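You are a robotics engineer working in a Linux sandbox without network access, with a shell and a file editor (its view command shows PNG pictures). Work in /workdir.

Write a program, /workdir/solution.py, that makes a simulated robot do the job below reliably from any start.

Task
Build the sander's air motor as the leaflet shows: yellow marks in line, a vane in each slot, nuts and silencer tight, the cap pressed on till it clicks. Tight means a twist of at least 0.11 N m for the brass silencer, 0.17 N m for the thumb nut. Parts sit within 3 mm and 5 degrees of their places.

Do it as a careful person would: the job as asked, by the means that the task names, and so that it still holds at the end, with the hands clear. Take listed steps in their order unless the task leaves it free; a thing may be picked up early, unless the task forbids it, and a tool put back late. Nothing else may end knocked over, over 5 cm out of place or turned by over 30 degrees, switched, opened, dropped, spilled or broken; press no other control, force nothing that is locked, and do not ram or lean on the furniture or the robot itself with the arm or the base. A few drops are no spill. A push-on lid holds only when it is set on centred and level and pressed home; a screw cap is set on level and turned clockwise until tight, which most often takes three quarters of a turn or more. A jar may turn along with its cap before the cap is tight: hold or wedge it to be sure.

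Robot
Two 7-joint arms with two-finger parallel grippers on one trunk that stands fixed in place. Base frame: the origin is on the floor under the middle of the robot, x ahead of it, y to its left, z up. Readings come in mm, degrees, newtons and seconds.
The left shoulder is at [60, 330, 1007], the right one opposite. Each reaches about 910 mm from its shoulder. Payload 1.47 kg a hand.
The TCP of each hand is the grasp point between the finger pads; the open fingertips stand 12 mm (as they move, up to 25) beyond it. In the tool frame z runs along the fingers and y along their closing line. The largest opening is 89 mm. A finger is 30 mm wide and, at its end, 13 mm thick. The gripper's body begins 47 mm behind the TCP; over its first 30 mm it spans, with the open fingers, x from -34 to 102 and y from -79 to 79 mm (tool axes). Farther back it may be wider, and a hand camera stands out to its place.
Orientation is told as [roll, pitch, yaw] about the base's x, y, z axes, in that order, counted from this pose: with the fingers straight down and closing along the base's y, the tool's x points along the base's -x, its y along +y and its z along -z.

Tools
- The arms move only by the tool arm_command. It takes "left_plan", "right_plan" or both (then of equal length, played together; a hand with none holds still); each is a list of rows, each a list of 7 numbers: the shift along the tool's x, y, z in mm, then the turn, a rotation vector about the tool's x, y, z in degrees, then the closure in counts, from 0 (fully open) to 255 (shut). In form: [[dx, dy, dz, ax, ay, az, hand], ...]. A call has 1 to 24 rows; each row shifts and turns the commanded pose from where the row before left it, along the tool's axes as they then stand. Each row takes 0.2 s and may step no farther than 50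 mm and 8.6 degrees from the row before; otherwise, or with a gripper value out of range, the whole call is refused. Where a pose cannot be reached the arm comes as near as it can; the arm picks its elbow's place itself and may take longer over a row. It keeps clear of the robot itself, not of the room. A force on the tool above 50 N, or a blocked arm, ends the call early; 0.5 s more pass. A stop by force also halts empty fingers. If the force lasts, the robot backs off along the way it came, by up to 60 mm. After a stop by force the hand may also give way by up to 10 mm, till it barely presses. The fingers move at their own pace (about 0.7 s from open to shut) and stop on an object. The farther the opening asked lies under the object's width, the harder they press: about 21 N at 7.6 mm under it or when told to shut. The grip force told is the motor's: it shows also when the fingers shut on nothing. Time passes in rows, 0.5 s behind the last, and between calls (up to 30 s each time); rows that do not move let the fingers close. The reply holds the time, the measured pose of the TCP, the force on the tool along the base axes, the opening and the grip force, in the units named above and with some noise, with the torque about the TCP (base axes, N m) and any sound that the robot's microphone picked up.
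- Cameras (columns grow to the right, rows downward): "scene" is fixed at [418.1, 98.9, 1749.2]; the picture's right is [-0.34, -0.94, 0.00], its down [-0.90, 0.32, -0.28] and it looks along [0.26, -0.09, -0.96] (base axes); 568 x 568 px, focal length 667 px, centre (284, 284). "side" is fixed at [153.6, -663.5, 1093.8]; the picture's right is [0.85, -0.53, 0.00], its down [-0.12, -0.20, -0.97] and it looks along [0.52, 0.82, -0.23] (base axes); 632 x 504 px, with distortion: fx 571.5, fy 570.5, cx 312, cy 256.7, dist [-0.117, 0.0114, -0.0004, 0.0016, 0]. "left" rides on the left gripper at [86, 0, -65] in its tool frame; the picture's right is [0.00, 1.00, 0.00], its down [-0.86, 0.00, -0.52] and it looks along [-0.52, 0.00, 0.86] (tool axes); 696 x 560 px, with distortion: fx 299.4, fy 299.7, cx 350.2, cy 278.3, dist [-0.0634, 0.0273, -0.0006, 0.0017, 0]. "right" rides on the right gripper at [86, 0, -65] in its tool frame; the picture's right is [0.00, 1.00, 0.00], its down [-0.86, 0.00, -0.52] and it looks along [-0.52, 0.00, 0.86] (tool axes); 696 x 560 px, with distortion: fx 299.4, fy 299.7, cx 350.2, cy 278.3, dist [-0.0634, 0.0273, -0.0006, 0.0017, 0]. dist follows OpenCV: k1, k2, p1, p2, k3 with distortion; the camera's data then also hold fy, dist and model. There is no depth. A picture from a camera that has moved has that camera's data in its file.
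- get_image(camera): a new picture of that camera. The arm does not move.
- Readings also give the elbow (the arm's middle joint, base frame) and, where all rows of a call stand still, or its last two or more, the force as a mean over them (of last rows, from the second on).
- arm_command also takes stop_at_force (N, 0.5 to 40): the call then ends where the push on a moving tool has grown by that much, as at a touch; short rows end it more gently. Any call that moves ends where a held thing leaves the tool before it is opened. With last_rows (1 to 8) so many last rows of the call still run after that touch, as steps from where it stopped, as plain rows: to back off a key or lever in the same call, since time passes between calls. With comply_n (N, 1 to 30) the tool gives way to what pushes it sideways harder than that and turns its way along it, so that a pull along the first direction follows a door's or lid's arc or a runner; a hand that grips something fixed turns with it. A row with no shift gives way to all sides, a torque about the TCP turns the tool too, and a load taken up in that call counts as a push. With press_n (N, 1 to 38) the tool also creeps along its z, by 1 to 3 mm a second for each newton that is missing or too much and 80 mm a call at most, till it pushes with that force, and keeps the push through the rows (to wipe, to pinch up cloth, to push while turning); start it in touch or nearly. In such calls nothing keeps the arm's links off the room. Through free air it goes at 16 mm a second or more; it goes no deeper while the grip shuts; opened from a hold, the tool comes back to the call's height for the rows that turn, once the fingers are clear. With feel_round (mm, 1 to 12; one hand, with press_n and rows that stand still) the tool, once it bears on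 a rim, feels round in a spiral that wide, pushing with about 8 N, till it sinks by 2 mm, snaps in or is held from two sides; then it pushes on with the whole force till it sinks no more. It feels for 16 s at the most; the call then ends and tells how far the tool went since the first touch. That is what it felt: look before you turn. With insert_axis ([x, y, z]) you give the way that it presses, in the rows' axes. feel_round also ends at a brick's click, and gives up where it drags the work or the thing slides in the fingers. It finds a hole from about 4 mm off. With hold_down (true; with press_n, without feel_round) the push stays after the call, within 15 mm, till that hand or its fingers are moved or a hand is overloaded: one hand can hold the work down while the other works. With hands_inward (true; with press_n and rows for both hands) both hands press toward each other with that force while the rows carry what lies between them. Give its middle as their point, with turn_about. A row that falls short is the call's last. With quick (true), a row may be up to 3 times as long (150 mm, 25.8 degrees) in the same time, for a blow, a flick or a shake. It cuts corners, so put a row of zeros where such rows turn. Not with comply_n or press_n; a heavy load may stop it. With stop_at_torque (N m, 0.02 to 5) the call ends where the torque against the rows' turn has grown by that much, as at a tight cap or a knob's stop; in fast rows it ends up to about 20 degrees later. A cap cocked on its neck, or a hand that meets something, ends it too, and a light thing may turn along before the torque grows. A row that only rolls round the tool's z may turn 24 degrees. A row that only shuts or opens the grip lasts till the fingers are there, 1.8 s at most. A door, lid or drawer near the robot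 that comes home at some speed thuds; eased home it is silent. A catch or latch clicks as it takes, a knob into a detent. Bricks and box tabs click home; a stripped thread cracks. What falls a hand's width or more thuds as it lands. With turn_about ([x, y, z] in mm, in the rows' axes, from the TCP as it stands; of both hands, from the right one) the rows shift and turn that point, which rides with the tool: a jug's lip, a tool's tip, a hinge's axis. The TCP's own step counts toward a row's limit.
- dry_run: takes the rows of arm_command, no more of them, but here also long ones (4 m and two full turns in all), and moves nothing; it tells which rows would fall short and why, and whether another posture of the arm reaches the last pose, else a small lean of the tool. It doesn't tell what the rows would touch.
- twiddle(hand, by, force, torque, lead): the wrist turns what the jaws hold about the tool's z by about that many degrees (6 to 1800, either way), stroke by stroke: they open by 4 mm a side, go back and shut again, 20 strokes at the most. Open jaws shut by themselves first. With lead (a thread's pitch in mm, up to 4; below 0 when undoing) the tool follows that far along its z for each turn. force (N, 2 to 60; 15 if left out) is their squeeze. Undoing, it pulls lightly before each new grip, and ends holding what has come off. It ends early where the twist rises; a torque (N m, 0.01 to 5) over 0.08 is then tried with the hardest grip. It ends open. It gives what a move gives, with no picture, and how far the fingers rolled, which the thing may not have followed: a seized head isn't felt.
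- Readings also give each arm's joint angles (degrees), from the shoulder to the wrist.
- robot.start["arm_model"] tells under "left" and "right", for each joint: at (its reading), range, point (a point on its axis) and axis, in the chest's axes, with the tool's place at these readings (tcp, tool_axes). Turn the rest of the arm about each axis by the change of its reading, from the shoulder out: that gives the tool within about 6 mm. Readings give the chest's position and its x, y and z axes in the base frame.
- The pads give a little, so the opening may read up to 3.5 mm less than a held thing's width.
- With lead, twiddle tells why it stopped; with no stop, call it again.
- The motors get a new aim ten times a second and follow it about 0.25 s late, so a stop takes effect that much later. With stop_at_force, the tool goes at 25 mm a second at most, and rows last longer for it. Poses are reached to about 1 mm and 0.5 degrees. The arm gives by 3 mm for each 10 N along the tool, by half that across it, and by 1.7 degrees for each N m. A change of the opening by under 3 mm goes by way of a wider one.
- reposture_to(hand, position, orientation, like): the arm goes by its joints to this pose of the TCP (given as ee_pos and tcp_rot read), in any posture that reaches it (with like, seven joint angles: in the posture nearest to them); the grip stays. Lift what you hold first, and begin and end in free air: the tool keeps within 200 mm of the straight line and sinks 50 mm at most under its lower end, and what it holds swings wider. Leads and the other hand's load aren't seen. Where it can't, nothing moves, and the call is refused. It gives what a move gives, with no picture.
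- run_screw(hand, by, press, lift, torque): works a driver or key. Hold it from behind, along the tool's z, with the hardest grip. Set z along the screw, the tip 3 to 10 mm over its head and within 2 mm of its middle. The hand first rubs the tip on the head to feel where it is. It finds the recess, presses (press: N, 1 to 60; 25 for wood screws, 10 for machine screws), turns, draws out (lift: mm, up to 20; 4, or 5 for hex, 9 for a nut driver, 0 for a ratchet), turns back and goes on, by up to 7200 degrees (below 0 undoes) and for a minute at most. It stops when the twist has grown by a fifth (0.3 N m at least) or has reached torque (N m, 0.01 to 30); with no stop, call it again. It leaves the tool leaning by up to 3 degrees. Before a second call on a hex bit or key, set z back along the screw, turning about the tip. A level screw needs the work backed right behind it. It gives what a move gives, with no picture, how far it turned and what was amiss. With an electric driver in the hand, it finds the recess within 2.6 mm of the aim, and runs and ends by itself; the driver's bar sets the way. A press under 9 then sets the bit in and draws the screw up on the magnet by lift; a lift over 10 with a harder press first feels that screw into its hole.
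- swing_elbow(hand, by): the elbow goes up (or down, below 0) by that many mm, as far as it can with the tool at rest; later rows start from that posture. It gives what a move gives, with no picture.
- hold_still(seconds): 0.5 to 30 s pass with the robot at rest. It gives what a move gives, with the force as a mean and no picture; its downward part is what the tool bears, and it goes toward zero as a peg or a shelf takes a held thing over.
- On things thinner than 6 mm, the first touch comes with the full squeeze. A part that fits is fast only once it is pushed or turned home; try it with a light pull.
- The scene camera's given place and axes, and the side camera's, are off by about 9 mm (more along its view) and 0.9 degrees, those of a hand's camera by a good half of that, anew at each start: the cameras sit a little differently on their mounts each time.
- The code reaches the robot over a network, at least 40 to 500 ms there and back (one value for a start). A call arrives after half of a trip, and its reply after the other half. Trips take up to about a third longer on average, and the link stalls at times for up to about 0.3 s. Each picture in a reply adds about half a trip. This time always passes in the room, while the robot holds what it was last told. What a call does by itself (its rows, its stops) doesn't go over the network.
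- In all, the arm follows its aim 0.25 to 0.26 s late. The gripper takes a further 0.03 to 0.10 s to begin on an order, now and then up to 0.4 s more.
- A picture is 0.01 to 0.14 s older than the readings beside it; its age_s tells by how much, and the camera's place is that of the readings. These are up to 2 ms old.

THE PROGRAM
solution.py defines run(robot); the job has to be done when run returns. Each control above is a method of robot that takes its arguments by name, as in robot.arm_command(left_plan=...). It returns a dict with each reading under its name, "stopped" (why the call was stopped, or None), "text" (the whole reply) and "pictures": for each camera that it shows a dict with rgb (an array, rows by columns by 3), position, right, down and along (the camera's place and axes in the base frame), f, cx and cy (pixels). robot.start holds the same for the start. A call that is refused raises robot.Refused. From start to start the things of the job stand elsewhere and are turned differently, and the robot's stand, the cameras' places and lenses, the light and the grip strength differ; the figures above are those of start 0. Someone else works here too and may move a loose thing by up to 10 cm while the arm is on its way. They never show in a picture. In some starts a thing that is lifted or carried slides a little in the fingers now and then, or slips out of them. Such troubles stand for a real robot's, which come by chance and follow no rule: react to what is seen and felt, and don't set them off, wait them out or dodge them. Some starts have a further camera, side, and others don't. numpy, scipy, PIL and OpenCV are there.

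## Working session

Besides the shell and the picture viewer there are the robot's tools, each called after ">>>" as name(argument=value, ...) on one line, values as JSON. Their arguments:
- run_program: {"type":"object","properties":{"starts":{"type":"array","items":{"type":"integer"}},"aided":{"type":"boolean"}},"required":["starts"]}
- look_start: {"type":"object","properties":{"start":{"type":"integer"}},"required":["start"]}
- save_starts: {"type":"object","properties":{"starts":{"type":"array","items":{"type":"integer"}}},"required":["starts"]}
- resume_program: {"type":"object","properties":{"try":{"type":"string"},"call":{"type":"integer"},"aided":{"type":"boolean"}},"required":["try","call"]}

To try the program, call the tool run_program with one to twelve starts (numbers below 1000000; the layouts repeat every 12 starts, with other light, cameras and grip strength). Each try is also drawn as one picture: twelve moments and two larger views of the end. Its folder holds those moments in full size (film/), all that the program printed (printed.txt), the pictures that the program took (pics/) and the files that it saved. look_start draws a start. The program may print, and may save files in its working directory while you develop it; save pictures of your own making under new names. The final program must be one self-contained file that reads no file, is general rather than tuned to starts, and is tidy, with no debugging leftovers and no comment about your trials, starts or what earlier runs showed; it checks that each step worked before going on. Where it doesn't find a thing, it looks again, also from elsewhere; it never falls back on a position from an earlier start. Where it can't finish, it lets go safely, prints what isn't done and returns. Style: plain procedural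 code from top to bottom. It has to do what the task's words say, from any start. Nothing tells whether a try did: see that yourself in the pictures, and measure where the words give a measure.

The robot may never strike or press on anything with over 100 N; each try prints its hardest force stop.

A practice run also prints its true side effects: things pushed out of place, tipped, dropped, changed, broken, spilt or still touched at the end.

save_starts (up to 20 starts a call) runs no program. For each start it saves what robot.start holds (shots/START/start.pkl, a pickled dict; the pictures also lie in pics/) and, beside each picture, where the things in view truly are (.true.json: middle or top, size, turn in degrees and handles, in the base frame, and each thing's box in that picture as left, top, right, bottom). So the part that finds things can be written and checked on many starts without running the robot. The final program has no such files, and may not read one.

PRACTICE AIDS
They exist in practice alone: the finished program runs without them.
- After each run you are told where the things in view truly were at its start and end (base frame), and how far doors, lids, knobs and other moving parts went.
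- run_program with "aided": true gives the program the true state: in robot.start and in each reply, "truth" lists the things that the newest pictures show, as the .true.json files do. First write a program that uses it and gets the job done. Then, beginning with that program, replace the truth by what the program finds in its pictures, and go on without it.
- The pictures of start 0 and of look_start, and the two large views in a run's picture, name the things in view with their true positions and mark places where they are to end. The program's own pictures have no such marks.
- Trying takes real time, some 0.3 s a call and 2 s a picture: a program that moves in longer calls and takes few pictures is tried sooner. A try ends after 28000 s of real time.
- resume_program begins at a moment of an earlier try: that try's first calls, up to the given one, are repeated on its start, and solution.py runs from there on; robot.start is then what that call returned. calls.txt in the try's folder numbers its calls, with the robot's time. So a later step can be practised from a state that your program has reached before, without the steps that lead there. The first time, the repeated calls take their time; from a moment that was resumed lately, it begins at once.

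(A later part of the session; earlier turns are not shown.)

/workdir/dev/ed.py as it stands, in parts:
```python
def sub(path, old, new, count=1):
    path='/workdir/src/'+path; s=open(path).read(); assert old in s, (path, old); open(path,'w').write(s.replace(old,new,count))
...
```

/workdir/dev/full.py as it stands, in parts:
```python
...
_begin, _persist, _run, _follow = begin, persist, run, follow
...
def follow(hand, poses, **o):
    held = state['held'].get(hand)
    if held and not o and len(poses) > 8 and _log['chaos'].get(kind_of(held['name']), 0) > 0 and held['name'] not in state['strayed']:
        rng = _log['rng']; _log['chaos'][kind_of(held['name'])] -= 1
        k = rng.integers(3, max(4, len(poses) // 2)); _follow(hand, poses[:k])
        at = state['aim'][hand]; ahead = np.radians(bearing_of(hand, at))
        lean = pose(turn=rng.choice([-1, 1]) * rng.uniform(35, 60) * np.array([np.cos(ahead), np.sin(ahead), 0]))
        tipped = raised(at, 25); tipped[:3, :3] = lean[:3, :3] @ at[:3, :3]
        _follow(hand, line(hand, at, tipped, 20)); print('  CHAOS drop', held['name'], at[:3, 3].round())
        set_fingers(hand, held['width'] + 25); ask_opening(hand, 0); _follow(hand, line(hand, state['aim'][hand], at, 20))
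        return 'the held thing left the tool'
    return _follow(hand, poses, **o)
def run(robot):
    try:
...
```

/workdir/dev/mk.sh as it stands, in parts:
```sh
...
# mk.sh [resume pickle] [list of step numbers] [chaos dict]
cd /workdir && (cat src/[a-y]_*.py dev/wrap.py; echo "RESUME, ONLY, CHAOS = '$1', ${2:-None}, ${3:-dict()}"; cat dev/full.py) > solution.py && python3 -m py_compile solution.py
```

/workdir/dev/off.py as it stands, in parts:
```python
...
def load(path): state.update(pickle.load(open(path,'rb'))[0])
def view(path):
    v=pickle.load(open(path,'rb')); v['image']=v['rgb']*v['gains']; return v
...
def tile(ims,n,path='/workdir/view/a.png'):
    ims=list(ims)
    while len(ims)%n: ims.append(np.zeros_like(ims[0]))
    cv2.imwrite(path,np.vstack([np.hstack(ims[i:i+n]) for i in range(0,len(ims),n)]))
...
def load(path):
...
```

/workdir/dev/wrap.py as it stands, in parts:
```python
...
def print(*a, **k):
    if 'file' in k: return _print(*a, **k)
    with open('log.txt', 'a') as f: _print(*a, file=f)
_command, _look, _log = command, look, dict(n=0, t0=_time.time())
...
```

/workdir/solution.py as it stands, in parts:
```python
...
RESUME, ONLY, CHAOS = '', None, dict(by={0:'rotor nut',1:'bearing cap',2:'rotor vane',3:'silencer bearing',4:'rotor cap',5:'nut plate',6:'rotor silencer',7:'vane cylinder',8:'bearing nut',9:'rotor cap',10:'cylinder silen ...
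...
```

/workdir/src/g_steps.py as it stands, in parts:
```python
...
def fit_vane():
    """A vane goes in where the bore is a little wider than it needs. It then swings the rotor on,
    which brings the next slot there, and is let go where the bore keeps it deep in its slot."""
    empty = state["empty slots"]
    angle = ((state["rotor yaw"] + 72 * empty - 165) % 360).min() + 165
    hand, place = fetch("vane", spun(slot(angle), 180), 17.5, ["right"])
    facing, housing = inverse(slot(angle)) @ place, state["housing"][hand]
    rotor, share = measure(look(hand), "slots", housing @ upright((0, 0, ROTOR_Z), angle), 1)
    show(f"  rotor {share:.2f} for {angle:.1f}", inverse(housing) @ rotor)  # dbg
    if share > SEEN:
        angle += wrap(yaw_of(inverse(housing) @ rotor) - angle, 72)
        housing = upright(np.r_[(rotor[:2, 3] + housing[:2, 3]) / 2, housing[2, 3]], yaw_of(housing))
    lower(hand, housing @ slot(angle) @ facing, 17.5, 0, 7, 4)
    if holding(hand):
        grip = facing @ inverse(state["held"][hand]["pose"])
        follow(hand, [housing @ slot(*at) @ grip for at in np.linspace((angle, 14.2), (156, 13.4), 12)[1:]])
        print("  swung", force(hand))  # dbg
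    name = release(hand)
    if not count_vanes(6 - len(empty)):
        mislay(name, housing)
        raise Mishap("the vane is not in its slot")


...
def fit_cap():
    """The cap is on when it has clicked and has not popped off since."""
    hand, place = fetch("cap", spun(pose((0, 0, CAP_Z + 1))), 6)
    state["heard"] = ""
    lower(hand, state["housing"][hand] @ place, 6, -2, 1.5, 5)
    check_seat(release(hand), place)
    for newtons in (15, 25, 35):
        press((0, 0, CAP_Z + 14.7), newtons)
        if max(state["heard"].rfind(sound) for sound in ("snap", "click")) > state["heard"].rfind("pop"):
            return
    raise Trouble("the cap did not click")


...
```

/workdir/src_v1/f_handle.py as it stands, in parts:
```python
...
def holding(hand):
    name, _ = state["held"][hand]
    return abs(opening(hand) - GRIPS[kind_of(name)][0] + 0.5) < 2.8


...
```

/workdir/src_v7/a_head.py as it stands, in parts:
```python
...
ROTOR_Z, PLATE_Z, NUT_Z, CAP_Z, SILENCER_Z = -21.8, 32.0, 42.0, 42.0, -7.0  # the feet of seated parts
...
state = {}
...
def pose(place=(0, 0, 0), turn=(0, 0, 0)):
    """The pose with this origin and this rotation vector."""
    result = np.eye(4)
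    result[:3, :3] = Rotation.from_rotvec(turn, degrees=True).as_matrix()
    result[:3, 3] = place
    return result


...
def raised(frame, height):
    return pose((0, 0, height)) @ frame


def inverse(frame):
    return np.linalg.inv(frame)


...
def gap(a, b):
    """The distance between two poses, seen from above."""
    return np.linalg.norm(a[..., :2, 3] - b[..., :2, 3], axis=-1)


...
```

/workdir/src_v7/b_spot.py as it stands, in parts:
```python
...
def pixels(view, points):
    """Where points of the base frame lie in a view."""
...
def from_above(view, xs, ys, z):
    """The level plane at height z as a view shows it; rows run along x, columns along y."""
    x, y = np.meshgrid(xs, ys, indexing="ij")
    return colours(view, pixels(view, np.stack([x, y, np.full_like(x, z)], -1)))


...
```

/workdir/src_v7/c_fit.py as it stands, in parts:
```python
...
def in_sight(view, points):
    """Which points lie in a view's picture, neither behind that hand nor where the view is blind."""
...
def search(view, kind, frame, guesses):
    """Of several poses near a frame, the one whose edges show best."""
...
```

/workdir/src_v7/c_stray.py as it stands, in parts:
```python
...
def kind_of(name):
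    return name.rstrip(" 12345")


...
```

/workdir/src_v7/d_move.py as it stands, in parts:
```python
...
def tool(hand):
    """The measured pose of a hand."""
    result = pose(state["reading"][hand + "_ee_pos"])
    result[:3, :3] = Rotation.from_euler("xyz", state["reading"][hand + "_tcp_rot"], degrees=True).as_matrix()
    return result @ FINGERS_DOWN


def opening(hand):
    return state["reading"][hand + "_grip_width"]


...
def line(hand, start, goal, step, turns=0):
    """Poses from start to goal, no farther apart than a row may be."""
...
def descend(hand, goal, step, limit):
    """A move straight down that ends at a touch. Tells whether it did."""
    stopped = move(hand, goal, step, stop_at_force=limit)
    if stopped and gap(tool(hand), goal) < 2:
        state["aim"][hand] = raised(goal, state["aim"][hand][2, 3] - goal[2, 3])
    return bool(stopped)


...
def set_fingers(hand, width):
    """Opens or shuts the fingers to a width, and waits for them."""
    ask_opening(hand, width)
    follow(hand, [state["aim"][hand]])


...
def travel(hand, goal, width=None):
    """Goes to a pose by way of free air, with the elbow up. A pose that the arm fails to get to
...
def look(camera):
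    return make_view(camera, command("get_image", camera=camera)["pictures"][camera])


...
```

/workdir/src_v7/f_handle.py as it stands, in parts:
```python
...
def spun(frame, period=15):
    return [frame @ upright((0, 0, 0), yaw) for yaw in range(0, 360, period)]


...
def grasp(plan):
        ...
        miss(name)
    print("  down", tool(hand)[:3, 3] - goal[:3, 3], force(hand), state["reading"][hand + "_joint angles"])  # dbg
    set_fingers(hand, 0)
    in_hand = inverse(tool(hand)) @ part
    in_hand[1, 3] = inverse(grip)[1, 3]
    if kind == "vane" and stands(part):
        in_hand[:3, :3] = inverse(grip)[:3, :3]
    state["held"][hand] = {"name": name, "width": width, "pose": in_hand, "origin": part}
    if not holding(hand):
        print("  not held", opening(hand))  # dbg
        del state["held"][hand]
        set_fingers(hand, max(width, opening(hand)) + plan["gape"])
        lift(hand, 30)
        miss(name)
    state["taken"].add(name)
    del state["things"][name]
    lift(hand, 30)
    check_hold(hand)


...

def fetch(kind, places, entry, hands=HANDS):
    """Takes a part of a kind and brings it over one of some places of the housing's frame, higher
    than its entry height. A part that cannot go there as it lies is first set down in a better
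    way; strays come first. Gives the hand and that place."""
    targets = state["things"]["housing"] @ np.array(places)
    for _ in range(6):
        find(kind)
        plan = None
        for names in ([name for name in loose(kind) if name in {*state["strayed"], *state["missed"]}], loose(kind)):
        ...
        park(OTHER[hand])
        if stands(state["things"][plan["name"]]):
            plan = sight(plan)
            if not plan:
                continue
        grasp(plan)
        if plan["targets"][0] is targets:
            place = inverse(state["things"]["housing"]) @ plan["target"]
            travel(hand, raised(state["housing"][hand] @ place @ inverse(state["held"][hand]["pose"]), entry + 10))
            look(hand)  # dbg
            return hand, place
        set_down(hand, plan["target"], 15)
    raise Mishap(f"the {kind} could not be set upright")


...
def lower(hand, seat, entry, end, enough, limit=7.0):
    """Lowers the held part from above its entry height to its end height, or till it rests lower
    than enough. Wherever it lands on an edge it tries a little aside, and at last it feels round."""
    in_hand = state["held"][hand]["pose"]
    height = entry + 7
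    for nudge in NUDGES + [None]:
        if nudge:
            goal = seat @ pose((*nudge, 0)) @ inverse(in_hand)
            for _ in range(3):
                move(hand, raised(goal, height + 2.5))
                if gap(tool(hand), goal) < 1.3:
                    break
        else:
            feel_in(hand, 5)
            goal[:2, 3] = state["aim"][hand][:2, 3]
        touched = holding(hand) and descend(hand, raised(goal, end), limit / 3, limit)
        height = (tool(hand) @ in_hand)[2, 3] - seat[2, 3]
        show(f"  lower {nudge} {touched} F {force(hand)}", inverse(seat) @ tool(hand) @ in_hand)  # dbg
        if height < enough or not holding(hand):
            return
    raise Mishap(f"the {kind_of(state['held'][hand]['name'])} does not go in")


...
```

```bash
cd /workdir; python3 - <<'E'
import glob,re,numpy as np
rows=[]
for d in sorted(glob.glob('runs/0[23]*_start*')):
    try: L=open(d+'/trace.txt').read().split('\n')
    except: continue
    for i,l in enumerate(L):
        if 'left the tool' in l:
            p=np.array(eval(re.search(r'\[[-\d., ]+\]',l).group(0)))
            # last grip
            w=None
            for j in range(i-1,max(0,i-40),-1):
                m=re.search(r' w ([\d.]+) ([\d.]+)',L[j])
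                if m and float(m.group(1))>1 and float(m.group(2))>8:
                    w=float(m.group(1)); t0=float(L[j].split()[1]); 
                elif w: break
            rows.append((d[5:],l.split()[0],w,round(float(l.split()[1])-t0,1),round(np.hypot(p[0]-680,p[1]-60)),round(p[2]), 'F' if 'stop_at' in l else ''))
print(len(rows))
import collections
print(collections.Counter(r[0] for r in rows))
print('near housing:')
for r in rows:
    if r[4]<110: print(r)
print(np.histogram([r[3] for r in rows],[0,2,3,4,5,6,8,10,15,100]))
print(collections.Counter(round(r[2]) for r in rows if r[2]))
E
```

```text
46
Counter({'032_start1': 5, '030_start105': 3, '031_start114': 3, '020_start2': 2, '021_start5': 2, '022_start11': 2, '027_start1': 2, '027_start6': 2, '030_start107': 2, '032_start9': 2, '022_start14': 1, '024_start1': 1, '024_start11': 1, '024_start14': 1, '026_start9': 1, '027_start8': 1, '027_start9': 1, '028_start11': 1, '028_start6': 1, '028_start8': 1, '028_start9': 1, '030_start100': 1, '030_start101': 1, '030_start109': 1, '031_start113': 1, '031_start117': 1, '032_start11': 1, '032_start2': 1, '032_start5': 1, '032_start6': 1, '032_start8': 1})
near housing:
('020_start2', '116', 3.8, 4.2, 86, 907, '')
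('022_start11', '239', 24.5, 64.2, 44, 857, 'F')
('024_start1', '189', 31.9, 4.0, 100, 891, '')
('027_start8', '39', 31.5, 4.0, 97, 890, '')
('028_start9', '320', 25.2, 3.6, 88, 894, '')
('030_start100', '104', 3.6, 5.2, 26, 873, '')
('030_start105', '251', 24.4, 4.3, 45, 880, '')
('031_start114', '57', 39.8, 3.6, 43, 919, '')
('031_start114', '363', 3.8, 4.3, 75, 907, '')
('032_start1', '92', 59.0, 4.4, 30, 894, '')
('032_start11', '235', 3.9, 4.2, 102, 908, '')
('032_start9', '263', 59.0, 5.1, 1, 872, '')
('032_start9', '326', 59.0, 5.4, 1, 863, '')
(array([ 1, 18, 10, 12,  3,  0,  0,  0,  2]), array([  0,   2,   3,   4,   5,   6,   8,  10,  15, 100]))
Counter({4: 13, 59: 11, 25: 5, 24: 4, 32: 4, 3: 3, 40: 2, 45: 1, 31: 1, 12: 1, 39: 1})
```

```bash
cd /workdir; sed -n '/== nut 1/,$p' runs/032_start5/log.txt | grep -v "^    nut\|survey" | cut -c1-170 | head -12; ls runs/032_start5/*.pkl | grep "/v" | tail -24 | tr '\n' ' '; cat dev/off.py | head -40
```

```text
== nut 1
  swing elbow [40.3, -36.4, -50.5, 130.8, -28.4, 76.3, -56.7]
  -> [-3.4, -21.9, -16.4, 132.3, -6.7, 69.1, -76.2] [ 0.91 -0.75  0.59]
  nut 2 seen 0.93 off 1.4 [ 803.8  -197.36  739.85] [ 0. -0.  0.]
  grasp nut 2 right w 24.4 cost 9 lean 15 droop 0.75 roll 158 -> lean 15 droop 0.72 roll 163 tilt 0 at [680.  14. 824.]
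  down [-0.92 -0.56 -0.45] [ 0.9 -0.1 -0.6] [10.5, 62.9, -3.1, 56.5, 10.8, 47.1, -27.1]
  CHAOS drop nut 2 [ 803. -198.  858.]
nut 1: the nut slipped in the fingers; trying again
  swing elbow [61.2, 13.9, -51.3, 105.2, 12.0, 66.8, -168.7]
  -> [61.2, 13.8, -51.3, 105.2, 11.9, 66.8, -168.7] [ 0.09 -0.13  0.64]
  swing elbow [39.9, 26.9, -55.3, 93.5, 22.8, 71.6, -174.7]
  -> [11.6, 18.2, -19.3, 94.2, 6.1, 68.4, -163.7] [ 0.6   0.33 -1.22]
runs/032_start5/v0273.pkl runs/032_start5/v0275.pkl runs/032_start5/v0278.pkl runs/032_start5/v0284.pkl runs/032_start5/v0287.pkl runs/032_start5/v0290.pkl runs/032_start5/v0292.pkl runs/032_start5/v0298.pkl runs/032_start5/v0309.pkl runs/032_start5/v0316.pkl runs/032_start5/v0320.pkl runs/032_start5/v0331.pkl runs/032_start5/v0333.pkl runs/032_start5/v0335.pkl runs/032_start5/v0337.pkl runs/032_start5/v0341.pkl runs/032_start5/v0344.pkl runs/032_start5/v0348.pkl runs/032_start5/v0351.pkl runs/032_start5/v0354.pkl runs/032_start5/v0356.pkl runs/032_start5/v0359.pkl runs/032_start5/v0363.pkl runs/032_start5/v0364.pkl import glob,pickle,sys,time
exec(''.join(open(f).read() for f in sorted(glob.glob('/workdir/src/[a-y]_*.py'))))
np.set_printoptions(precision=2, suppress=True, linewidth=200)
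def load(path): state.update(pickle.load(open(path,'rb'))[0])
def view(path):
    v=pickle.load(open(path,'rb')); v['image']=v['rgb']*v['gains']; return v
def crop(v,c,half,out=400,gamma=.7,kinds=()):
    u,w=pixels(v,np.array(c,float)); h=half*v['f']/np.linalg.norm(np.array(c)-v['eye'][:3,3]); s=out/(2*h)
    M=np.array([[-s,0,out/2+s*u],[0,-s,out/2+s*w]])
    im=cv2.warpAffine(v['rgb'],M,(out,out),flags=cv2.INTER_CUBIC)[...,::-1]; im=(255*(im/255.)**gamma).astype('u1').copy()
    for kind,T in kinds:
        m=match_edges(v,kind,T,1.5); P=pixels(v,carry(T,m[0]))
        for p,q,ok in zip(P,m[1],m[3]):
            cv2.circle(im,tuple((M@[*p,1]*16).astype(int)),16,(0,255,0) if ok and np.linalg.norm(p-q)<.8 else (255,0,255),-1,cv2.LINE_AA,4)
    return im
def pads(v): return carry(v['tool'],(0,0,25))
def tile(ims,n,path='/workdir/view/a.png'):
    ims=list(ims)
    while len(ims)%n: ims.append(np.zeros_like(ims[0]))
    cv2.imwrite(path,np.vstack([np.hstack(ims[i:i+n]) for i in range(0,len(ims),n)]))
_load=load
def load(path):
    import os
    _load(path)
    if 'leaflet' not in pickle.load(open(path,'rb'))[0]:
        d=os.path.dirname(path)
        if not os.path.exists(d+'/leaflet.npy'):
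            np.save(d+'/leaflet.npy',spot_leaflet([v for v in map(view,sorted(glob.glob(d+'/v*.pkl'))[:14]) if 'tool' not in v][-1]))
        state['leaflet']=np.load(d+'/leaflet.npy')
```

```bash
cd /workdir; export OMP_NUM_THREADS=1; python3 - <<'E'
exec(open('dev/off.py').read())
load('runs/032_start5/state_99.pkl')
vs=[view(p) for p in sorted(glob.glob('runs/032_start5/v0[23]*.pkl'))[-40:]]
ims=[]
xs,ys=np.arange(300,1250,2.),np.arange(-900,900,2.)
for v in vs:
    if in_sight(v,np.array([[792,-571,747.]]))[0]: print(v['eye'][:3,3], pixels(v,np.array([792,-571,747.])))
sel=[v for v in vs if 'tool' in v and abs(v['tool'][1,3])>370 and v['tool'][2,3]>950]
print(len(sel))
for v in sel[-2:]:
    im=from_above(v,xs,ys,740)[::-1,::-1,::-1].clip(0,255).astype('u1').copy()
    for y in range(-800,801,200): cv2.putText(im,str(y),(int((900-y)/2)-15,15),0,.45,(0,0,255))
    for x in range(400,1201,200): cv2.putText(im,str(x),(0,int((1250-x)/2)),0,.45,(0,0,255))
    ims.append(im)
tile(ims,1)
E
```

```text
[ 709.7  -149.64  862.5 ] [ 26.92 510.39]
[ 475.36 -193.24 1024.13] [108.95 387.22]
[ 636.13 -162.89 1025.05] [ 21.31 298.31]
[ 541.56 -342.97 1023.96] [276.25 373.18]
2
```

View /workdir/view/a.png

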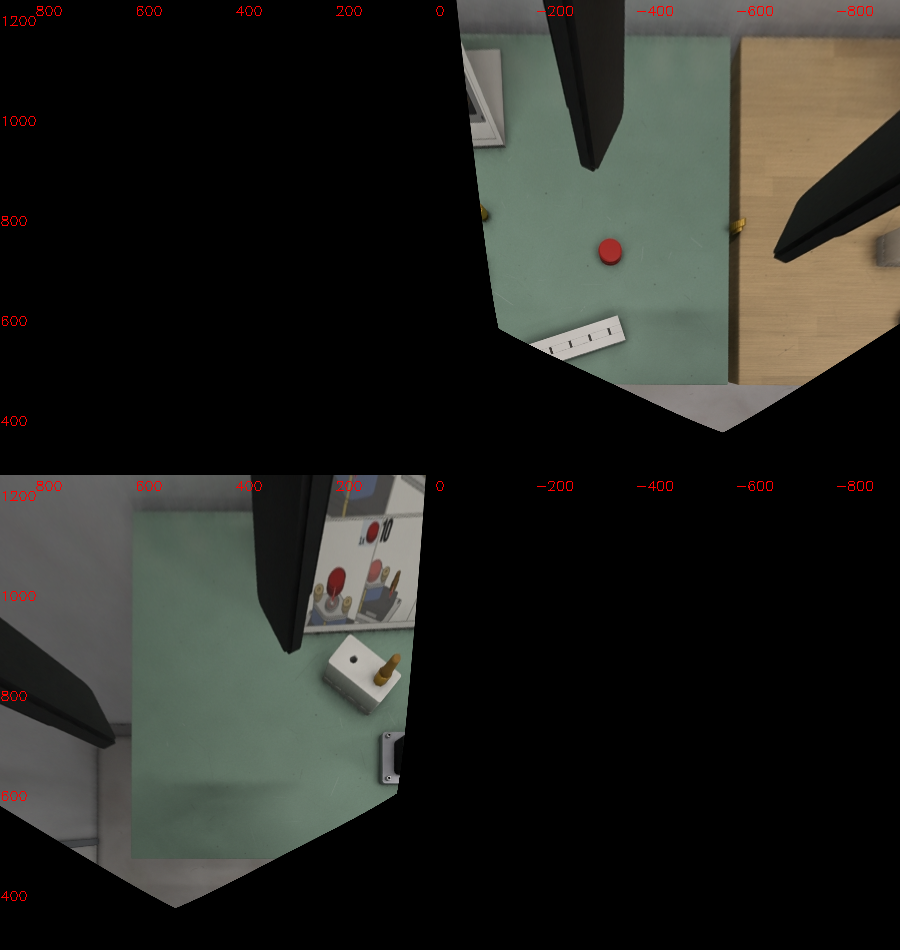

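```bash
cd /workdir; python3 - <<'E'
import sys; sys.path.insert(0,'dev')
from ed import *
sub('f_handle.py','''            travel(hand, raised(state["housing"][hand] @ place @ inverse(state["held"][hand]["pose"]), entry + 10))
            look(hand)  # dbg
''','''            bring(hand, raised(state["housing"][hand] @ place, entry + 10))
            look(hand)  # dbg
''')
sub('f_handle.py','''def fetch(kind, places''','''def bring(hand, place):
    """Carries the held part to a pose over its seat. A heavy part that is lost right there may
    have slid home by itself, so the step goes on to look at the seat."""
    held = state["held"][hand]
    goal = place @ inverse(held["pose"])
    try:
        travel(hand, goal)
    except Mishap:
        if opening(hand) > 1 or gap(tool(hand), goal) > 25 or held["name"] not in ("rotor", "cylinder", "plate"):
            raise


def fetch(kind, places''')
sub('f_handle.py','''    in_hand = state["held"][hand]["pose"]
    height = entry + 7
''','''    if not holding(hand):
        return
    in_hand, height = state["held"][hand]["pose"], entry + 7
''')
sub('f_handle.py','''        touched = holding(hand) and descend(hand, raised(goal, end), limit / 3, limit)
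''','''        if holding(hand):
            descend(hand, raised(goal, end), limit / 3, limit)
''')
sub('f_handle.py','{nudge} {touched} F','{nudge} F')
sub('g_steps.py','''    hand, place = fetch("cap", spun(pose((0, 0, CAP_Z + 1))), 6)
    state["heard"] = ""
''','''    state["heard"] = ""
    hand, place = fetch("cap", spun(pose((0, 0, CAP_Z + 1))), 6)
''')
s=open('dev/full.py').read()
s=s.replace('''    return _follow(hand, poses, **o)
def run''','''    if held and not o and len(poses) > 8 and _log['chaos'].get(kind_of(held['name']) + '!', 0) > 0 and gap(poses[-1], state['things']['housing']) < 110:
        rng = _log['rng']; _log['chaos'][kind_of(held['name']) + '!'] -= 1
        _follow(hand, poses[:-1]); at = state['aim'][hand]
        size = rng.choice([0.1, 1, 1]); off = size * rng.normal(0, 9, 2); turn = size * rng.normal(0, 9, 3)
        tipped = pose((*off, 6)) @ at; tipped[:3, :3] = pose(turn=turn)[:3, :3] @ at[:3, :3]
        _follow(hand, line(hand, at, tipped, 20)); print('  CHAOS late drop', held['name'], off.round(), turn.round())
        set_fingers(hand, held['width'] + 25); _follow(hand, line(hand, state['aim'][hand], raised(at, 22), 20)); set_fingers(hand, 0)
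        return 'the held thing left the tool'
    return _follow(hand, poses, **o)
def run''')
open('dev/full.py','w').write(s)
E
dev/mk.sh "" None "dict(by={0:'rotor! cap!',1:'bearing! plate!',2:'cylinder! nut!',3:'vane! silencer!',4:'plate! cap!',5:'rotor! nut!',6:'cylinder! silencer!',7:'vane! plate!',8:'bearing! nut!',9:'rotor! plate!',10:'cylinder! cap!',11:'vane! silencer!'},seed=4)"
```

```text
(no output)
```

>>> run_program(starts=[0,1,2,3,4,5,6,7,8,9,10,11], aided=true)

```text
start 0: the program ran to its end; ended at 358 s after 153 calls; force stops 0; side effects: none; picture: runs/033_start0/film.png
truly, at the start (base frame, mm): ball bearing middle [556.0, 184.0, 745.0], turned -111.0 degrees; ball bearing middle [570.0, 269.0, 745.0], turned -127.0 degrees; slotted rotor middle [847.0, 190.0, 784.0], turned -95.0 degrees; motor cylinder middle [684.0, 273.0, 756.0], turned -123.0 degrees; rotor vane middle [545.0, -54.0, 764.0], turned 12.0 degrees; rotor vane middle [553.0, -91.0, 764.0], turned 12.0 degrees; rotor vane middle [561.0, -128.0, 764.0], turned 12.0 degrees; rotor vane middle [569.0, -165.0, 764.0], turned 12.0 degrees; rotor vane middle [577.0, -203.0, 764.0], turned 12.0 degrees; end plate middle [675.0, -140.0, 748.0], turned -101.0 degrees; thumb nut middle [824.0, -53.0, 749.0], turned -101.0 degrees; thumb nut middle [780.0, -192.0, 749.0], turned -123.0 degrees; dust cap middle [724.0, -268.0, 747.0], turned -59.0 degrees; brass silencer middle [842.0, 131.0, 786.0], turned -95.0 degrees; vane block middle [561.0, -128.0, 750.0], turned -78.0 degrees
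truly, at the end (base frame, mm): ball bearing middle [556.0, 184.0, 745.0], turned -111.0 degrees; ball bearing middle [680.0, 60.0, 773.0], turned -138.0 degrees; slotted rotor middle [790.0, 96.0, 768.0], turned -133.0 degrees; motor cylinder middle [684.0, 273.0, 756.0], turned -123.0 degrees; rotor vane middle [545.0, -54.0, 764.0], turned 12.0 degrees; rotor vane middle [553.0, -91.0, 764.0], turned 12.0 degrees; rotor vane middle [561.0, -128.0, 764.0], turned 12.0 degrees; rotor vane middle [569.0, -165.0, 764.0], turned 12.0 degrees; rotor vane middle [577.0, -203.0, 764.0], turned 12.0 degrees; end plate middle [675.0, -140.0, 748.0], turned -101.0 degrees; thumb nut middle [824.0, -53.0, 749.0], turned -101.0 degrees; thumb nut middle [780.0, -192.0, 749.0], turned -123.0 degrees; dust cap middle [724.0, -268.0, 747.0], turned -59.0 degrees; brass silencer middle [842.0, 131.0, 786.0], turned -94.0 degrees
FAILED rotor Trouble('the rotor is nowhere to be seen')

start 1: the program ran to its end; ended at 1087 s after 446 calls; force stops 0; side effects: none; picture: runs/033_start1/film.png
truly, at the start (base frame, mm): ball bearing middle [539.0, 158.0, 745.0], turned -111.0 degrees; ball bearing middle [537.0, 259.0, 745.0], turned -116.0 degrees; slotted rotor middle [798.0, 223.0, 784.0], turned -60.0 degrees; motor cylinder middle [677.0, 251.0, 756.0], turned -123.0 degrees; rotor vane middle [524.0, -108.0, 764.0], turned 2.0 degrees; rotor vane middle [526.0, -146.0, 764.0], turned 2.0 degrees; rotor vane middle [527.0, -184.0, 764.0], turned 2.0 degrees; rotor vane middle [529.0, -222.0, 764.0], turned 2.0 degrees; rotor vane middle [531.0, -260.0, 764.0], turned 2.0 degrees; end plate middle [643.0, -183.0, 748.0], turned -57.0 degrees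; thumb nut middle [724.0, -88.0, 749.0], turned -92.0 degrees; thumb nut middle [805.0, -168.0, 749.0], turned -62.0 degrees; dust cap middle [701.0, -293.0, 747.0], turned -73.0 degrees; brass silencer middle [828.0, 171.0, 786.0], turned -60.0 degrees; vane block middle [527.0, -184.0, 750.0], turned -88.0 degrees
truly, at the end (base frame, mm): ball bearing middle [680.0, 60.0, 815.0], turned -109.0 degrees; ball bearing middle [679.0, 60.0, 773.0], turned 23.0 degrees; slotted rotor middle [680.0, 60.0, 790.0], turned 93.0 degrees; motor cylinder middle [680.0, 60.0, 794.0], turned -90.0 degrees; rotor vane middle [679.0, 74.0, 794.0], turned 96.0 degrees; rotor vane middle [666.0, 63.0, 794.0], turned -14.0 degrees; rotor vane middle [671.0, 47.0, 794.0], turned 59.0 degrees; rotor vane middle [693.0, 65.0, 794.0], turned -158.0 degrees; rotor vane middle [689.0, 48.0, 794.0], turned 132.0 degrees; end plate middle [787.0, 63.0, 748.0], turned -106.0 degrees; thumb nut middle [724.0, -88.0, 749.0], turned -92.0 degrees; thumb nut middle [805.0, -168.0, 749.0], turned -62.0 degrees; dust cap middle [701.0, -293.0, 747.0], turned -73.0 degrees; brass silencer middle [828.0, 171.0, 786.0], turned -60.0 degrees; vane block middle [527.0, -184.0, 750.0], turned -88.0 degrees
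FAILED upper bearing Trouble('the bearing is nowhere to be seen')

start 2: the program ran to its end; ended at 946 s after 418 calls; force stops 0; side effects: none; picture: runs/033_start2/film.png
truly, at the start (base frame, mm): ball bearing middle [536.0, 222.0, 745.0], turned -104.0 degrees; ball bearing middle [625.0, 284.0, 745.0], turned -77.0 degrees; slotted rotor middle [782.0, 190.0, 784.0], turned -84.0 degrees; motor cylinder middle [738.0, 313.0, 756.0], turned -123.0 degrees; rotor vane middle [594.0, -159.0, 764.0], turned 1.0 degrees; rotor vane middle [595.0, -197.0, 764.0], turned 1.0 degrees; rotor vane middle [596.0, -235.0, 764.0], turned 1.0 degrees; rotor vane middle [597.0, -273.0, 764.0], turned 1.0 degrees; rotor vane middle [597.0, -311.0, 764.0], turned 1.0 degrees; end plate middle [700.0, -142.0, 748.0], turned -84.0 degrees; thumb nut middle [803.0, -11.0, 749.0], turned -67.0 degrees; thumb nut middle [746.0, -236.0, 749.0], turned -69.0 degrees; dust cap middle [702.0, -315.0, 747.0], turned -82.0 degrees; brass silencer middle [788.0, 130.0, 786.0], turned -84.0 degrees; rotor block middle [785.0, 164.0, 756.0], turned -84.0 degrees
truly, at the end (base frame, mm): ball bearing middle [680.0, 59.0, 820.0], turned -116.0 degrees; ball bearing middle [680.0, 59.0, 773.0], turned -90.0 degrees; slotted rotor middle [680.0, 59.0, 790.0], turned 94.0 degrees; motor cylinder middle [680.0, 60.0, 794.0], turned -90.0 degrees; rotor vane middle [694.0, 65.0, 794.0], turned -156.0 degrees; rotor vane middle [679.0, 74.0, 794.0], turned -83.0 degrees; rotor vane middle [666.0, 63.0, 794.0], turned -11.0 degrees; rotor vane middle [672.0, 46.0, 794.0], turned 60.0 degrees; rotor vane middle [690.0, 47.0, 794.0], turned 133.0 degrees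; end plate middle [680.0, 59.0, 818.0], turned -90.0 degrees; thumb nut middle [680.0, 105.0, 829.0], turned -78.0 degrees; thumb nut middle [680.0, 15.0, 829.0], turned -93.0 degrees; dust cap middle [680.0, 59.0, 827.0], turned -43.0 degrees; brass silencer middle [680.0, -34.0, 792.0], turned 73.0 degrees; vane block middle [596.0, -233.0, 750.0], turned -89.0 degrees
ALL DONE

start 3: the program ran to its end; ended at 996 s after 447 calls; force stops 0; side effects: none; picture: runs/033_start3/film.png
truly, at the start (base frame, mm): ball bearing middle [612.0, 144.0, 745.0], turned -84.0 degrees; ball bearing middle [578.0, 236.0, 745.0], turned -97.0 degrees; slotted rotor middle [776.0, 294.0, 784.0], turned -58.0 degrees; motor cylinder middle [676.0, 310.0, 756.0], turned -83.0 degrees; rotor vane middle [553.0, -65.0, 764.0], turned 10.0 degrees; rotor vane middle [560.0, -102.0, 764.0], turned 10.0 degrees; rotor vane middle [566.0, -140.0, 764.0], turned 10.0 degrees; rotor vane middle [572.0, -177.0, 764.0], turned 10.0 degrees; rotor vane middle [578.0, -215.0, 764.0], turned 10.0 degrees; end plate middle [708.0, -167.0, 748.0], turned -75.0 degrees; thumb nut middle [786.0, -31.0, 749.0], turned -109.0 degrees; thumb nut middle [788.0, -205.0, 749.0], turned -82.0 degrees; dust cap middle [610.0, -297.0, 747.0], turned -94.0 degrees; brass silencer middle [807.0, 243.0, 786.0], turned -58.0 degrees; vane block middle [566.0, -140.0, 750.0], turned -80.0 degrees
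truly, at the end (base frame, mm): ball bearing middle [680.0, 59.0, 820.0], turned -115.0 degrees; ball bearing middle [680.0, 59.0, 773.0], turned -114.0 degrees; slotted rotor middle [680.0, 59.0, 790.0], turned -122.0 degrees; motor cylinder middle [680.0, 60.0, 794.0], turned -90.0 degrees; rotor vane middle [672.0, 47.0, 794.0], turned 59.0 degrees; rotor vane middle [690.0, 47.0, 794.0], turned 132.0 degrees; rotor vane middle [679.0, 74.0, 794.0], turned -85.0 degrees; rotor vane middle [694.0, 65.0, 794.0], turned -156.0 degrees; rotor vane middle [666.0, 63.0, 794.0], turned 166.0 degrees; end plate middle [680.0, 60.0, 818.0], turned -90.0 degrees; thumb nut middle [680.0, 105.0, 829.0], turned -126.0 degrees; thumb nut middle [680.0, 15.0, 829.0], turned -100.0 degrees; dust cap middle [680.0, 60.0, 827.0], turned -64.0 degrees; brass silencer middle [680.0, -34.0, 792.0], turned 123.0 degrees; vane block middle [566.0, -139.0, 750.0], turned -80.0 degrees
ALL DONE

start 4: the program ran to its end; ended at 647 s after 334 calls; force stops 0; side effects: none; picture: runs/033_start4/film.png
truly, at the start (base frame, mm): ball bearing middle [613.0, 201.0, 745.0], turned -82.0 degrees; ball bearing middle [693.0, 171.0, 745.0], turned -106.0 degrees; slotted rotor middle [859.0, 167.0, 784.0], turned -105.0 degrees; motor cylinder middle [677.0, 313.0, 756.0], turned -92.0 degrees; rotor vane middle [521.0, -145.0, 764.0], turned 3.0 degrees; rotor vane middle [523.0, -183.0, 764.0], turned 3.0 degrees; rotor vane middle [525.0, -221.0, 764.0], turned 3.0 degrees; rotor vane middle [527.0, -259.0, 764.0], turned 3.0 degrees; rotor vane middle [529.0, -297.0, 764.0], turned 3.0 degrees; end plate middle [609.0, -205.0, 748.0], turned -98.0 degrees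; thumb nut middle [716.0, -176.0, 749.0], turned -61.0 degrees; thumb nut middle [769.0, -138.0, 749.0], turned -88.0 degrees; dust cap middle [710.0, -299.0, 747.0], turned -107.0 degrees; brass silencer middle [843.0, 109.0, 786.0], turned -105.0 degrees; vane block middle [525.0, -221.0, 750.0], turned -87.0 degrees
truly, at the end (base frame, mm): ball bearing middle [680.0, 60.0, 773.0], turned -91.0 degrees; ball bearing middle [681.0, 60.0, 815.0], turned -114.0 degrees; slotted rotor middle [681.0, 60.0, 790.0], turned 29.0 degrees; motor cylinder middle [680.0, 60.0, 794.0], turned -90.0 degrees; rotor vane middle [674.0, 46.0, 794.0], turned 65.0 degrees; rotor vane middle [678.0, 74.0, 794.0], turned -76.0 degrees; rotor vane middle [694.0, 67.0, 794.0], turned -149.0 degrees; rotor vane middle [666.0, 61.0, 794.0], turned -6.0 degrees; rotor vane middle [692.0, 49.0, 794.0], turned 140.0 degrees; end plate middle [530.0, 42.0, 748.0], turned -89.0 degrees; thumb nut middle [716.0, -176.0, 749.0], turned -61.0 degrees; thumb nut middle [769.0, -138.0, 749.0], turned -88.0 degrees; dust cap middle [710.0, -299.0, 747.0], turned -107.0 degrees; brass silencer middle [842.0, 108.0, 786.0], turned -105.0 degrees; vane block middle [525.0, -217.0, 750.0], turned -87.0 degrees
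FAILED upper bearing Trouble('the bearing is nowhere to be seen')

start 5: the program ran to its end; ended at 1071 s after 415 calls; force stops 0; side effects: none; picture: runs/033_start5/film.png
truly, at the start (base frame, mm): ball bearing middle [529.0, 196.0, 745.0], turned -103.0 degrees; ball bearing middle [627.0, 330.0, 745.0], turned -53.0 degrees; slotted rotor middle [845.0, 211.0, 784.0], turned -129.0 degrees; motor cylinder middle [680.0, 226.0, 756.0], turned -107.0 degrees; rotor vane middle [535.0, -179.0, 764.0], turned 19.0 degrees; rotor vane middle [548.0, -215.0, 764.0], turned 19.0 degrees; rotor vane middle [560.0, -251.0, 764.0], turned 19.0 degrees; rotor vane middle [572.0, -287.0, 764.0], turned 19.0 degrees; rotor vane middle [584.0, -323.0, 764.0], turned 19.0 degrees; end plate middle [581.0, -64.0, 748.0], turned -57.0 degrees; thumb nut middle [814.0, -70.0, 749.0], turned -85.0 degrees; thumb nut middle [804.0, -198.0, 749.0], turned -56.0 degrees; dust cap middle [740.0, -322.0, 747.0], turned -86.0 degrees; brass silencer middle [808.0, 164.0, 786.0], turned -129.0 degrees; vane block middle [560.0, -251.0, 750.0], turned -71.0 degrees
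truly, at the end (base frame, mm): ball bearing middle [529.0, 196.0, 745.0], turned -103.0 degrees; ball bearing middle [680.0, 60.0, 773.0], turned -83.0 degrees; slotted rotor middle [925.0, 612.0, 760.0], turned -117.0 degrees; motor cylinder middle [677.0, 230.0, 756.0], turned -106.0 degrees; rotor vane middle [535.0, -179.0, 764.0], turned 19.0 degrees; rotor vane middle [548.0, -215.0, 764.0], turned 19.0 degrees; rotor vane middle [560.0, -251.0, 764.0], turned 19.0 degrees; rotor vane middle [572.0, -287.0, 764.0], turned 19.0 degrees; rotor vane middle [584.0, -323.0, 764.0], turned 19.0 degrees; end plate middle [581.0, -64.0, 748.0], turned -57.0 degrees; thumb nut middle [814.0, -70.0, 749.0], turned -85.0 degrees; thumb nut middle [804.0, -198.0, 749.0], turned -56.0 degrees; dust cap middle [740.0, -322.0, 747.0], turned -86.0 degrees; brass silencer middle [808.0, 164.0, 786.0], turned -129.0 degrees; vane block middle [560.0, -251.0, 750.0], turned -71.0 degrees
FAILED rotor Mishap('the rotor could not be gripped')

start 6: the program ran to its end; ended at 965 s after 416 calls; force stops 1, the hardest at 50 N; side effects: none; picture: runs/033_start6/film.png
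truly, at the start (base frame, mm): ball bearing middle [529.0, 166.0, 745.0], turned -87.0 degrees; ball bearing middle [535.0, 289.0, 745.0], turned -53.0 degrees; slotted rotor middle [797.0, 161.0, 784.0], turned -73.0 degrees; motor cylinder middle [696.0, 217.0, 756.0], turned -106.0 degrees; rotor vane middle [574.0, -12.0, 764.0], turned -14.0 degrees; rotor vane middle [565.0, -49.0, 764.0], turned -14.0 degrees; rotor vane middle [556.0, -86.0, 764.0], turned -14.0 degrees; rotor vane middle [547.0, -123.0, 764.0], turned -14.0 degrees; rotor vane middle [537.0, -160.0, 764.0], turned -14.0 degrees; end plate middle [665.0, -147.0, 748.0], turned -94.0 degrees; thumb nut middle [791.0, -136.0, 749.0], turned -63.0 degrees; thumb nut middle [885.0, -112.0, 749.0], turned -92.0 degrees; dust cap middle [719.0, -280.0, 747.0], turned -73.0 degrees; brass silencer middle [814.0, 104.0, 786.0], turned -73.0 degrees; vane block middle [556.0, -86.0, 750.0], turned -104.0 degrees
truly, at the end (base frame, mm): ball bearing middle [679.0, 60.0, 820.0], turned -89.0 degrees; ball bearing middle [679.0, 60.0, 773.0], turned -68.0 degrees; slotted rotor middle [679.0, 60.0, 790.0], turned 97.0 degrees; motor cylinder middle [680.0, 60.0, 794.0], turned -90.0 degrees; rotor vane middle [677.0, 75.0, 794.0], turned -81.0 degrees; rotor vane middle [665.0, 62.0, 794.0], turned -11.0 degrees; rotor vane middle [690.0, 48.0, 794.0], turned 135.0 degrees; rotor vane middle [672.0, 46.0, 794.0], turned 61.0 degrees; rotor vane middle [693.0, 66.0, 794.0], turned -155.0 degrees; end plate middle [680.0, 60.0, 818.0], turned -90.0 degrees; thumb nut middle [680.0, 15.0, 829.0], turned -70.0 degrees; thumb nut middle [680.0, 105.0, 829.0], turned -73.0 degrees; dust cap middle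 [680.0, 60.0, 827.0], turned -58.0 degrees; brass silencer middle [680.0, -34.0, 797.0], turned -22.0 degrees
FAILED silencer Mishap('the silencer slipped in the fingers')

start 7: the program ran to its end; ended at 303 s after 162 calls; force stops 0; side effects: none; picture: runs/033_start7/film.png
truly, at the start (base frame, mm): ball bearing middle [708.0, 193.0, 745.0], turned -81.0 degrees; ball bearing middle [599.0, 299.0, 745.0], turned -96.0 degrees; slotted rotor middle [847.0, 149.0, 784.0], turned -97.0 degrees; motor cylinder middle [758.0, 304.0, 756.0], turned -118.0 degrees; rotor vane middle [602.0, -84.0, 764.0], turned 1.0 degrees; rotor vane middle [603.0, -122.0, 764.0], turned 1.0 degrees; rotor vane middle [604.0, -160.0, 764.0], turned 1.0 degrees; rotor vane middle [605.0, -198.0, 764.0], turned 1.0 degrees; rotor vane middle [605.0, -236.0, 764.0], turned 1.0 degrees; end plate middle [713.0, -130.0, 748.0], turned -74.0 degrees; thumb nut middle [846.0, -133.0, 749.0], turned -80.0 degrees; thumb nut middle [895.0, -128.0, 749.0], turned -85.0 degrees; dust cap middle [718.0, -245.0, 747.0], turned -97.0 degrees; brass silencer middle [840.0, 89.0, 786.0], turned -97.0 degrees; vane block middle [604.0, -160.0, 750.0], turned -89.0 degrees
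truly, at the end (base frame, mm): ball bearing middle [708.0, 193.0, 745.0], turned -81.0 degrees; ball bearing middle [681.0, 60.0, 773.0], turned -112.0 degrees; slotted rotor middle [681.0, 60.0, 790.0], turned -146.0 degrees; motor cylinder middle [680.0, 60.0, 794.0], turned -90.0 degrees; rotor vane middle [602.0, -84.0, 764.0], turned 1.0 degrees; rotor vane middle [603.0, -122.0, 764.0], turned 1.0 degrees; rotor vane middle [604.0, -160.0, 764.0], turned 1.0 degrees; rotor vane middle [605.0, -198.0, 764.0], turned 1.0 degrees; rotor vane middle [675.0, 52.0, 815.0], turned -117.0 degrees; end plate middle [713.0, -130.0, 748.0], turned -74.0 degrees; thumb nut middle [846.0, -133.0, 749.0], turned -80.0 degrees; thumb nut middle [895.0, -128.0, 749.0], turned -85.0 degrees; dust cap middle [718.0, -245.0, 747.0], turned -97.0 degrees; brass silencer middle [840.0, 90.0, 786.0], turned -97.0 degrees; vane block middle [604.0, -160.0, 750.0], turned -89.0 degrees
FAILED vane 1 Mishap('the vane could not be gripped')

start 8: the program ran to its end; ended at 905 s after 383 calls; force stops 0; side effects: motor nut1 on the floor; picture: runs/033_start8/film.png
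truly, at the start (base frame, mm): ball bearing middle [565.0, 102.0, 745.0], turned -98.0 degrees; ball bearing middle [556.0, 227.0, 745.0], turned -70.0 degrees; slotted rotor middle [853.0, 235.0, 784.0], turned -89.0 degrees; motor cylinder middle [706.0, 202.0, 756.0], turned -67.0 degrees; rotor vane middle [594.0, -127.0, 764.0], turned 1.0 degrees; rotor vane middle [595.0, -165.0, 764.0], turned 1.0 degrees; rotor vane middle [596.0, -203.0, 764.0], turned 1.0 degrees; rotor vane middle [597.0, -241.0, 764.0], turned 1.0 degrees; rotor vane middle [597.0, -279.0, 764.0], turned 1.0 degrees; end plate middle [822.0, -40.0, 748.0], turned -120.0 degrees; thumb nut middle [707.0, -89.0, 749.0], turned -75.0 degrees; thumb nut middle [702.0, -216.0, 749.0], turned -71.0 degrees; dust cap middle [688.0, -323.0, 747.0], turned -103.0 degrees; brass silencer middle [854.0, 175.0, 786.0], turned -89.0 degrees; vane block middle [596.0, -203.0, 750.0], turned -89.0 degrees
truly, at the end (base frame, mm): ball bearing middle [680.0, 60.0, 773.0], turned -68.0 degrees; ball bearing middle [680.0, 60.0, 820.0], turned -88.0 degrees; slotted rotor middle [680.0, 60.0, 790.0], turned 161.0 degrees; motor cylinder middle [680.0, 60.0, 794.0], turned -90.0 degrees; rotor vane middle [670.0, 48.0, 794.0], turned 56.0 degrees; rotor vane middle [689.0, 47.0, 794.0], turned 129.0 degrees; rotor vane middle [680.0, 75.0, 794.0], turned -88.0 degrees; rotor vane middle [694.0, 65.0, 794.0], turned -161.0 degrees; rotor vane middle [666.0, 65.0, 794.0], turned -16.0 degrees; end plate middle [680.0, 60.0, 818.0], turned -90.0 degrees; thumb nut middle [707.0, -89.0, 749.0], turned -75.0 degrees; thumb nut middle [-469.0, -520.0, 11.0], turned -162.0 degrees; dust cap middle [688.0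, -323.0, 747.0], turned -103.0 degrees; brass silencer middle [854.0, 175.0, 786.0], turned -89.0 degrees; vane block middle [596.0, -205.0, 750.0], turned -89.0 degrees
FAILED nut 1 Trouble('the nut is nowhere to be seen')

start 9: the program ran to its end; ended at 906 s after 416 calls; force stops 0; side effects: none; picture: runs/033_start9/film.png
truly, at the start (base frame, mm): ball bearing middle [573.0, 177.0, 745.0], turned -91.0 degrees; ball bearing middle [619.0, 304.0, 745.0], turned -119.0 degrees; slotted rotor middle [871.0, 172.0, 784.0], turned -114.0 degrees; motor cylinder middle [739.0, 236.0, 756.0], turned -83.0 degrees; rotor vane middle [563.0, -117.0, 764.0], turned -4.0 degrees; rotor vane middle [560.0, -155.0, 764.0], turned -4.0 degrees; rotor vane middle [557.0, -193.0, 764.0], turned -4.0 degrees; rotor vane middle [554.0, -231.0, 764.0], turned -4.0 degrees; rotor vane middle [551.0, -269.0, 764.0], turned -4.0 degrees; end plate middle [722.0, -195.0, 748.0], turned -93.0 degrees; thumb nut middle [766.0, -5.0, 749.0], turned -94.0 degrees; thumb nut middle [770.0, -100.0, 749.0], turned -65.0 degrees; dust cap middle [745.0, -318.0, 747.0], turned -59.0 degrees; brass silencer middle [846.0, 117.0, 786.0], turned -114.0 degrees; vane block middle [557.0, -193.0, 750.0], turned -94.0 degrees
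truly, at the end (base frame, mm): ball bearing middle [680.0, 60.0, 815.0], turned -86.0 degrees; ball bearing middle [680.0, 60.0, 773.0], turned -135.0 degrees; slotted rotor middle [681.0, 59.0, 790.0], turned 163.0 degrees; motor cylinder middle [680.0, 60.0, 794.0], turned -90.0 degrees; rotor vane middle [672.0, 47.0, 794.0], turned 56.0 degrees; rotor vane middle [690.0, 47.0, 794.0], turned 130.0 degrees; rotor vane middle [694.0, 65.0, 794.0], turned -160.0 degrees; rotor vane middle [680.0, 75.0, 794.0], turned -88.0 degrees; rotor vane middle [666.0, 64.0, 794.0], turned -13.0 degrees; end plate middle [560.0, 63.0, 748.0], turned -115.0 degrees; thumb nut middle [766.0, -5.0, 749.0], turned -94.0 degrees; thumb nut middle [770.0, -100.0, 749.0], turned -65.0 degrees; dust cap middle [745.0, -318.0, 747.0], turned -59.0 degrees; brass silencer middle [846.0, 118.0, 786.0], turned -114.0 degrees; vane block middle [557.0, -193.0, 750.0], turned -94.0 degrees
FAILED upper bearing Trouble('the bearing is nowhere to be seen')

start 10: the program ran to its end; ended at 284 s after 126 calls; force stops 0; side effects: motor cylinder on the floor; picture: runs/033_start10/film.png
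truly, at the start (base frame, mm): ball bearing middle [609.0, 208.0, 745.0], turned -99.0 degrees; ball bearing middle [578.0, 327.0, 745.0], turned -100.0 degrees; slotted rotor middle [779.0, 264.0, 784.0], turned -95.0 degrees; motor cylinder middle [651.0, 315.0, 756.0], turned -83.0 degrees; rotor vane middle [576.0, -114.0, 764.0], turned -14.0 degrees; rotor vane middle [566.0, -151.0, 764.0], turned -14.0 degrees; rotor vane middle [557.0, -188.0, 764.0], turned -14.0 degrees; rotor vane middle [547.0, -225.0, 764.0], turned -14.0 degrees; rotor vane middle [538.0, -262.0, 764.0], turned -14.0 degrees; end plate middle [679.0, -150.0, 748.0], turned -99.0 degrees; thumb nut middle [816.0, -76.0, 749.0], turned -121.0 degrees; thumb nut middle [761.0, -184.0, 749.0], turned -88.0 degrees; dust cap middle [725.0, -329.0, 747.0], turned -83.0 degrees; brass silencer middle [773.0, 204.0, 786.0], turned -95.0 degrees; vane block middle [557.0, -188.0, 750.0], turned -104.0 degrees
truly, at the end (base frame, mm): ball bearing middle [680.0, 60.0, 773.0], turned -115.0 degrees; ball bearing middle [578.0, 327.0, 745.0], turned -100.0 degrees; slotted rotor middle [681.0, 60.0, 790.0], turned -116.0 degrees; motor cylinder middle [216.0, -5.0, 75.0], turned -98.0 degrees; rotor vane middle [576.0, -114.0, 764.0], turned -14.0 degrees; rotor vane middle [566.0, -151.0, 764.0], turned -14.0 degrees; rotor vane middle [557.0, -188.0, 764.0], turned -14.0 degrees; rotor vane middle [547.0, -225.0, 764.0], turned -14.0 degrees; rotor vane middle [538.0, -262.0, 764.0], turned -14.0 degrees; end plate middle [679.0, -150.0, 748.0], turned -99.0 degrees; thumb nut middle [816.0, -76.0, 749.0], turned -121.0 degrees; thumb nut middle [761.0, -184.0, 749.0], turned -88.0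 degrees; dust cap middle [725.0, -329.0, 747.0], turned -83.0 degrees; brass silencer middle [773.0, 205.0, 786.0], turned -95.0 degrees; vane block middle [557.0, -188.0, 750.0], turned -104.0 degrees
FAILED cylinder Trouble('the cylinder is nowhere to be seen')

start 11: the program ran to its end; ended at 767 s after 423 calls; force stops 0; side effects: none; picture: runs/033_start11/film.png
truly, at the start (base frame, mm): ball bearing middle [585.0, 155.0, 745.0], turned -72.0 degrees; ball bearing middle [609.0, 322.0, 745.0], turned -74.0 degrees; slotted rotor middle [828.0, 207.0, 784.0], turned -124.0 degrees; motor cylinder middle [670.0, 205.0, 756.0], turned -68.0 degrees; rotor vane middle [582.0, -132.0, 764.0], turned 8.0 degrees; rotor vane middle [587.0, -169.0, 764.0], turned 8.0 degrees; rotor vane middle [593.0, -207.0, 764.0], turned 8.0 degrees; rotor vane middle [598.0, -245.0, 764.0], turned 8.0 degrees; rotor vane middle [604.0, -282.0, 764.0], turned 8.0 degrees; end plate middle [687.0, -155.0, 748.0], turned -95.0 degrees; thumb nut middle [791.0, -114.0, 749.0], turned -122.0 degrees; thumb nut middle [779.0, -239.0, 749.0], turned -54.0 degrees; dust cap middle [708.0, -289.0, 747.0], turned -113.0 degrees; brass silencer middle [794.0, 157.0, 786.0], turned -124.0 degrees; vane block middle [593.0, -207.0, 750.0], turned -82.0 degrees
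truly, at the end (base frame, mm): ball bearing middle [680.0, 60.0, 773.0], turned -70.0 degrees; ball bearing middle [609.0, 322.0, 745.0], turned -74.0 degrees; slotted rotor middle [680.0, 60.0, 790.0], turned -87.0 degrees; motor cylinder middle [680.0, 60.0, 794.0], turned -90.0 degrees; rotor vane middle [582.0, -131.0, 764.0], turned 8.0 degrees; rotor vane middle [670.0, 46.0, 812.0], turned 17.0 degrees; rotor vane middle [593.0, -206.0, 764.0], turned 8.0 degrees; rotor vane middle [598.0, -243.0, 764.0], turned 8.0 degrees; rotor vane middle [537.0, -273.0, 742.0], turned -45.0 degrees; end plate middle [687.0, -155.0, 748.0], turned -95.0 degrees; thumb nut middle [791.0, -114.0, 749.0], turned -122.0 degrees; thumb nut middle [779.0, -239.0, 749.0], turned -54.0 degrees; dust cap middle [708.0, -289.0, 747.0], turned -113.0 degrees; brass silencer middle [794.0, 157.0, 786.0], turned -124.0 degrees; vane block middle [593.0, -206.0, 750.0], turned -82.0 degrees
FAILED vane 1 Mishap('the vane could not be gripped')
```

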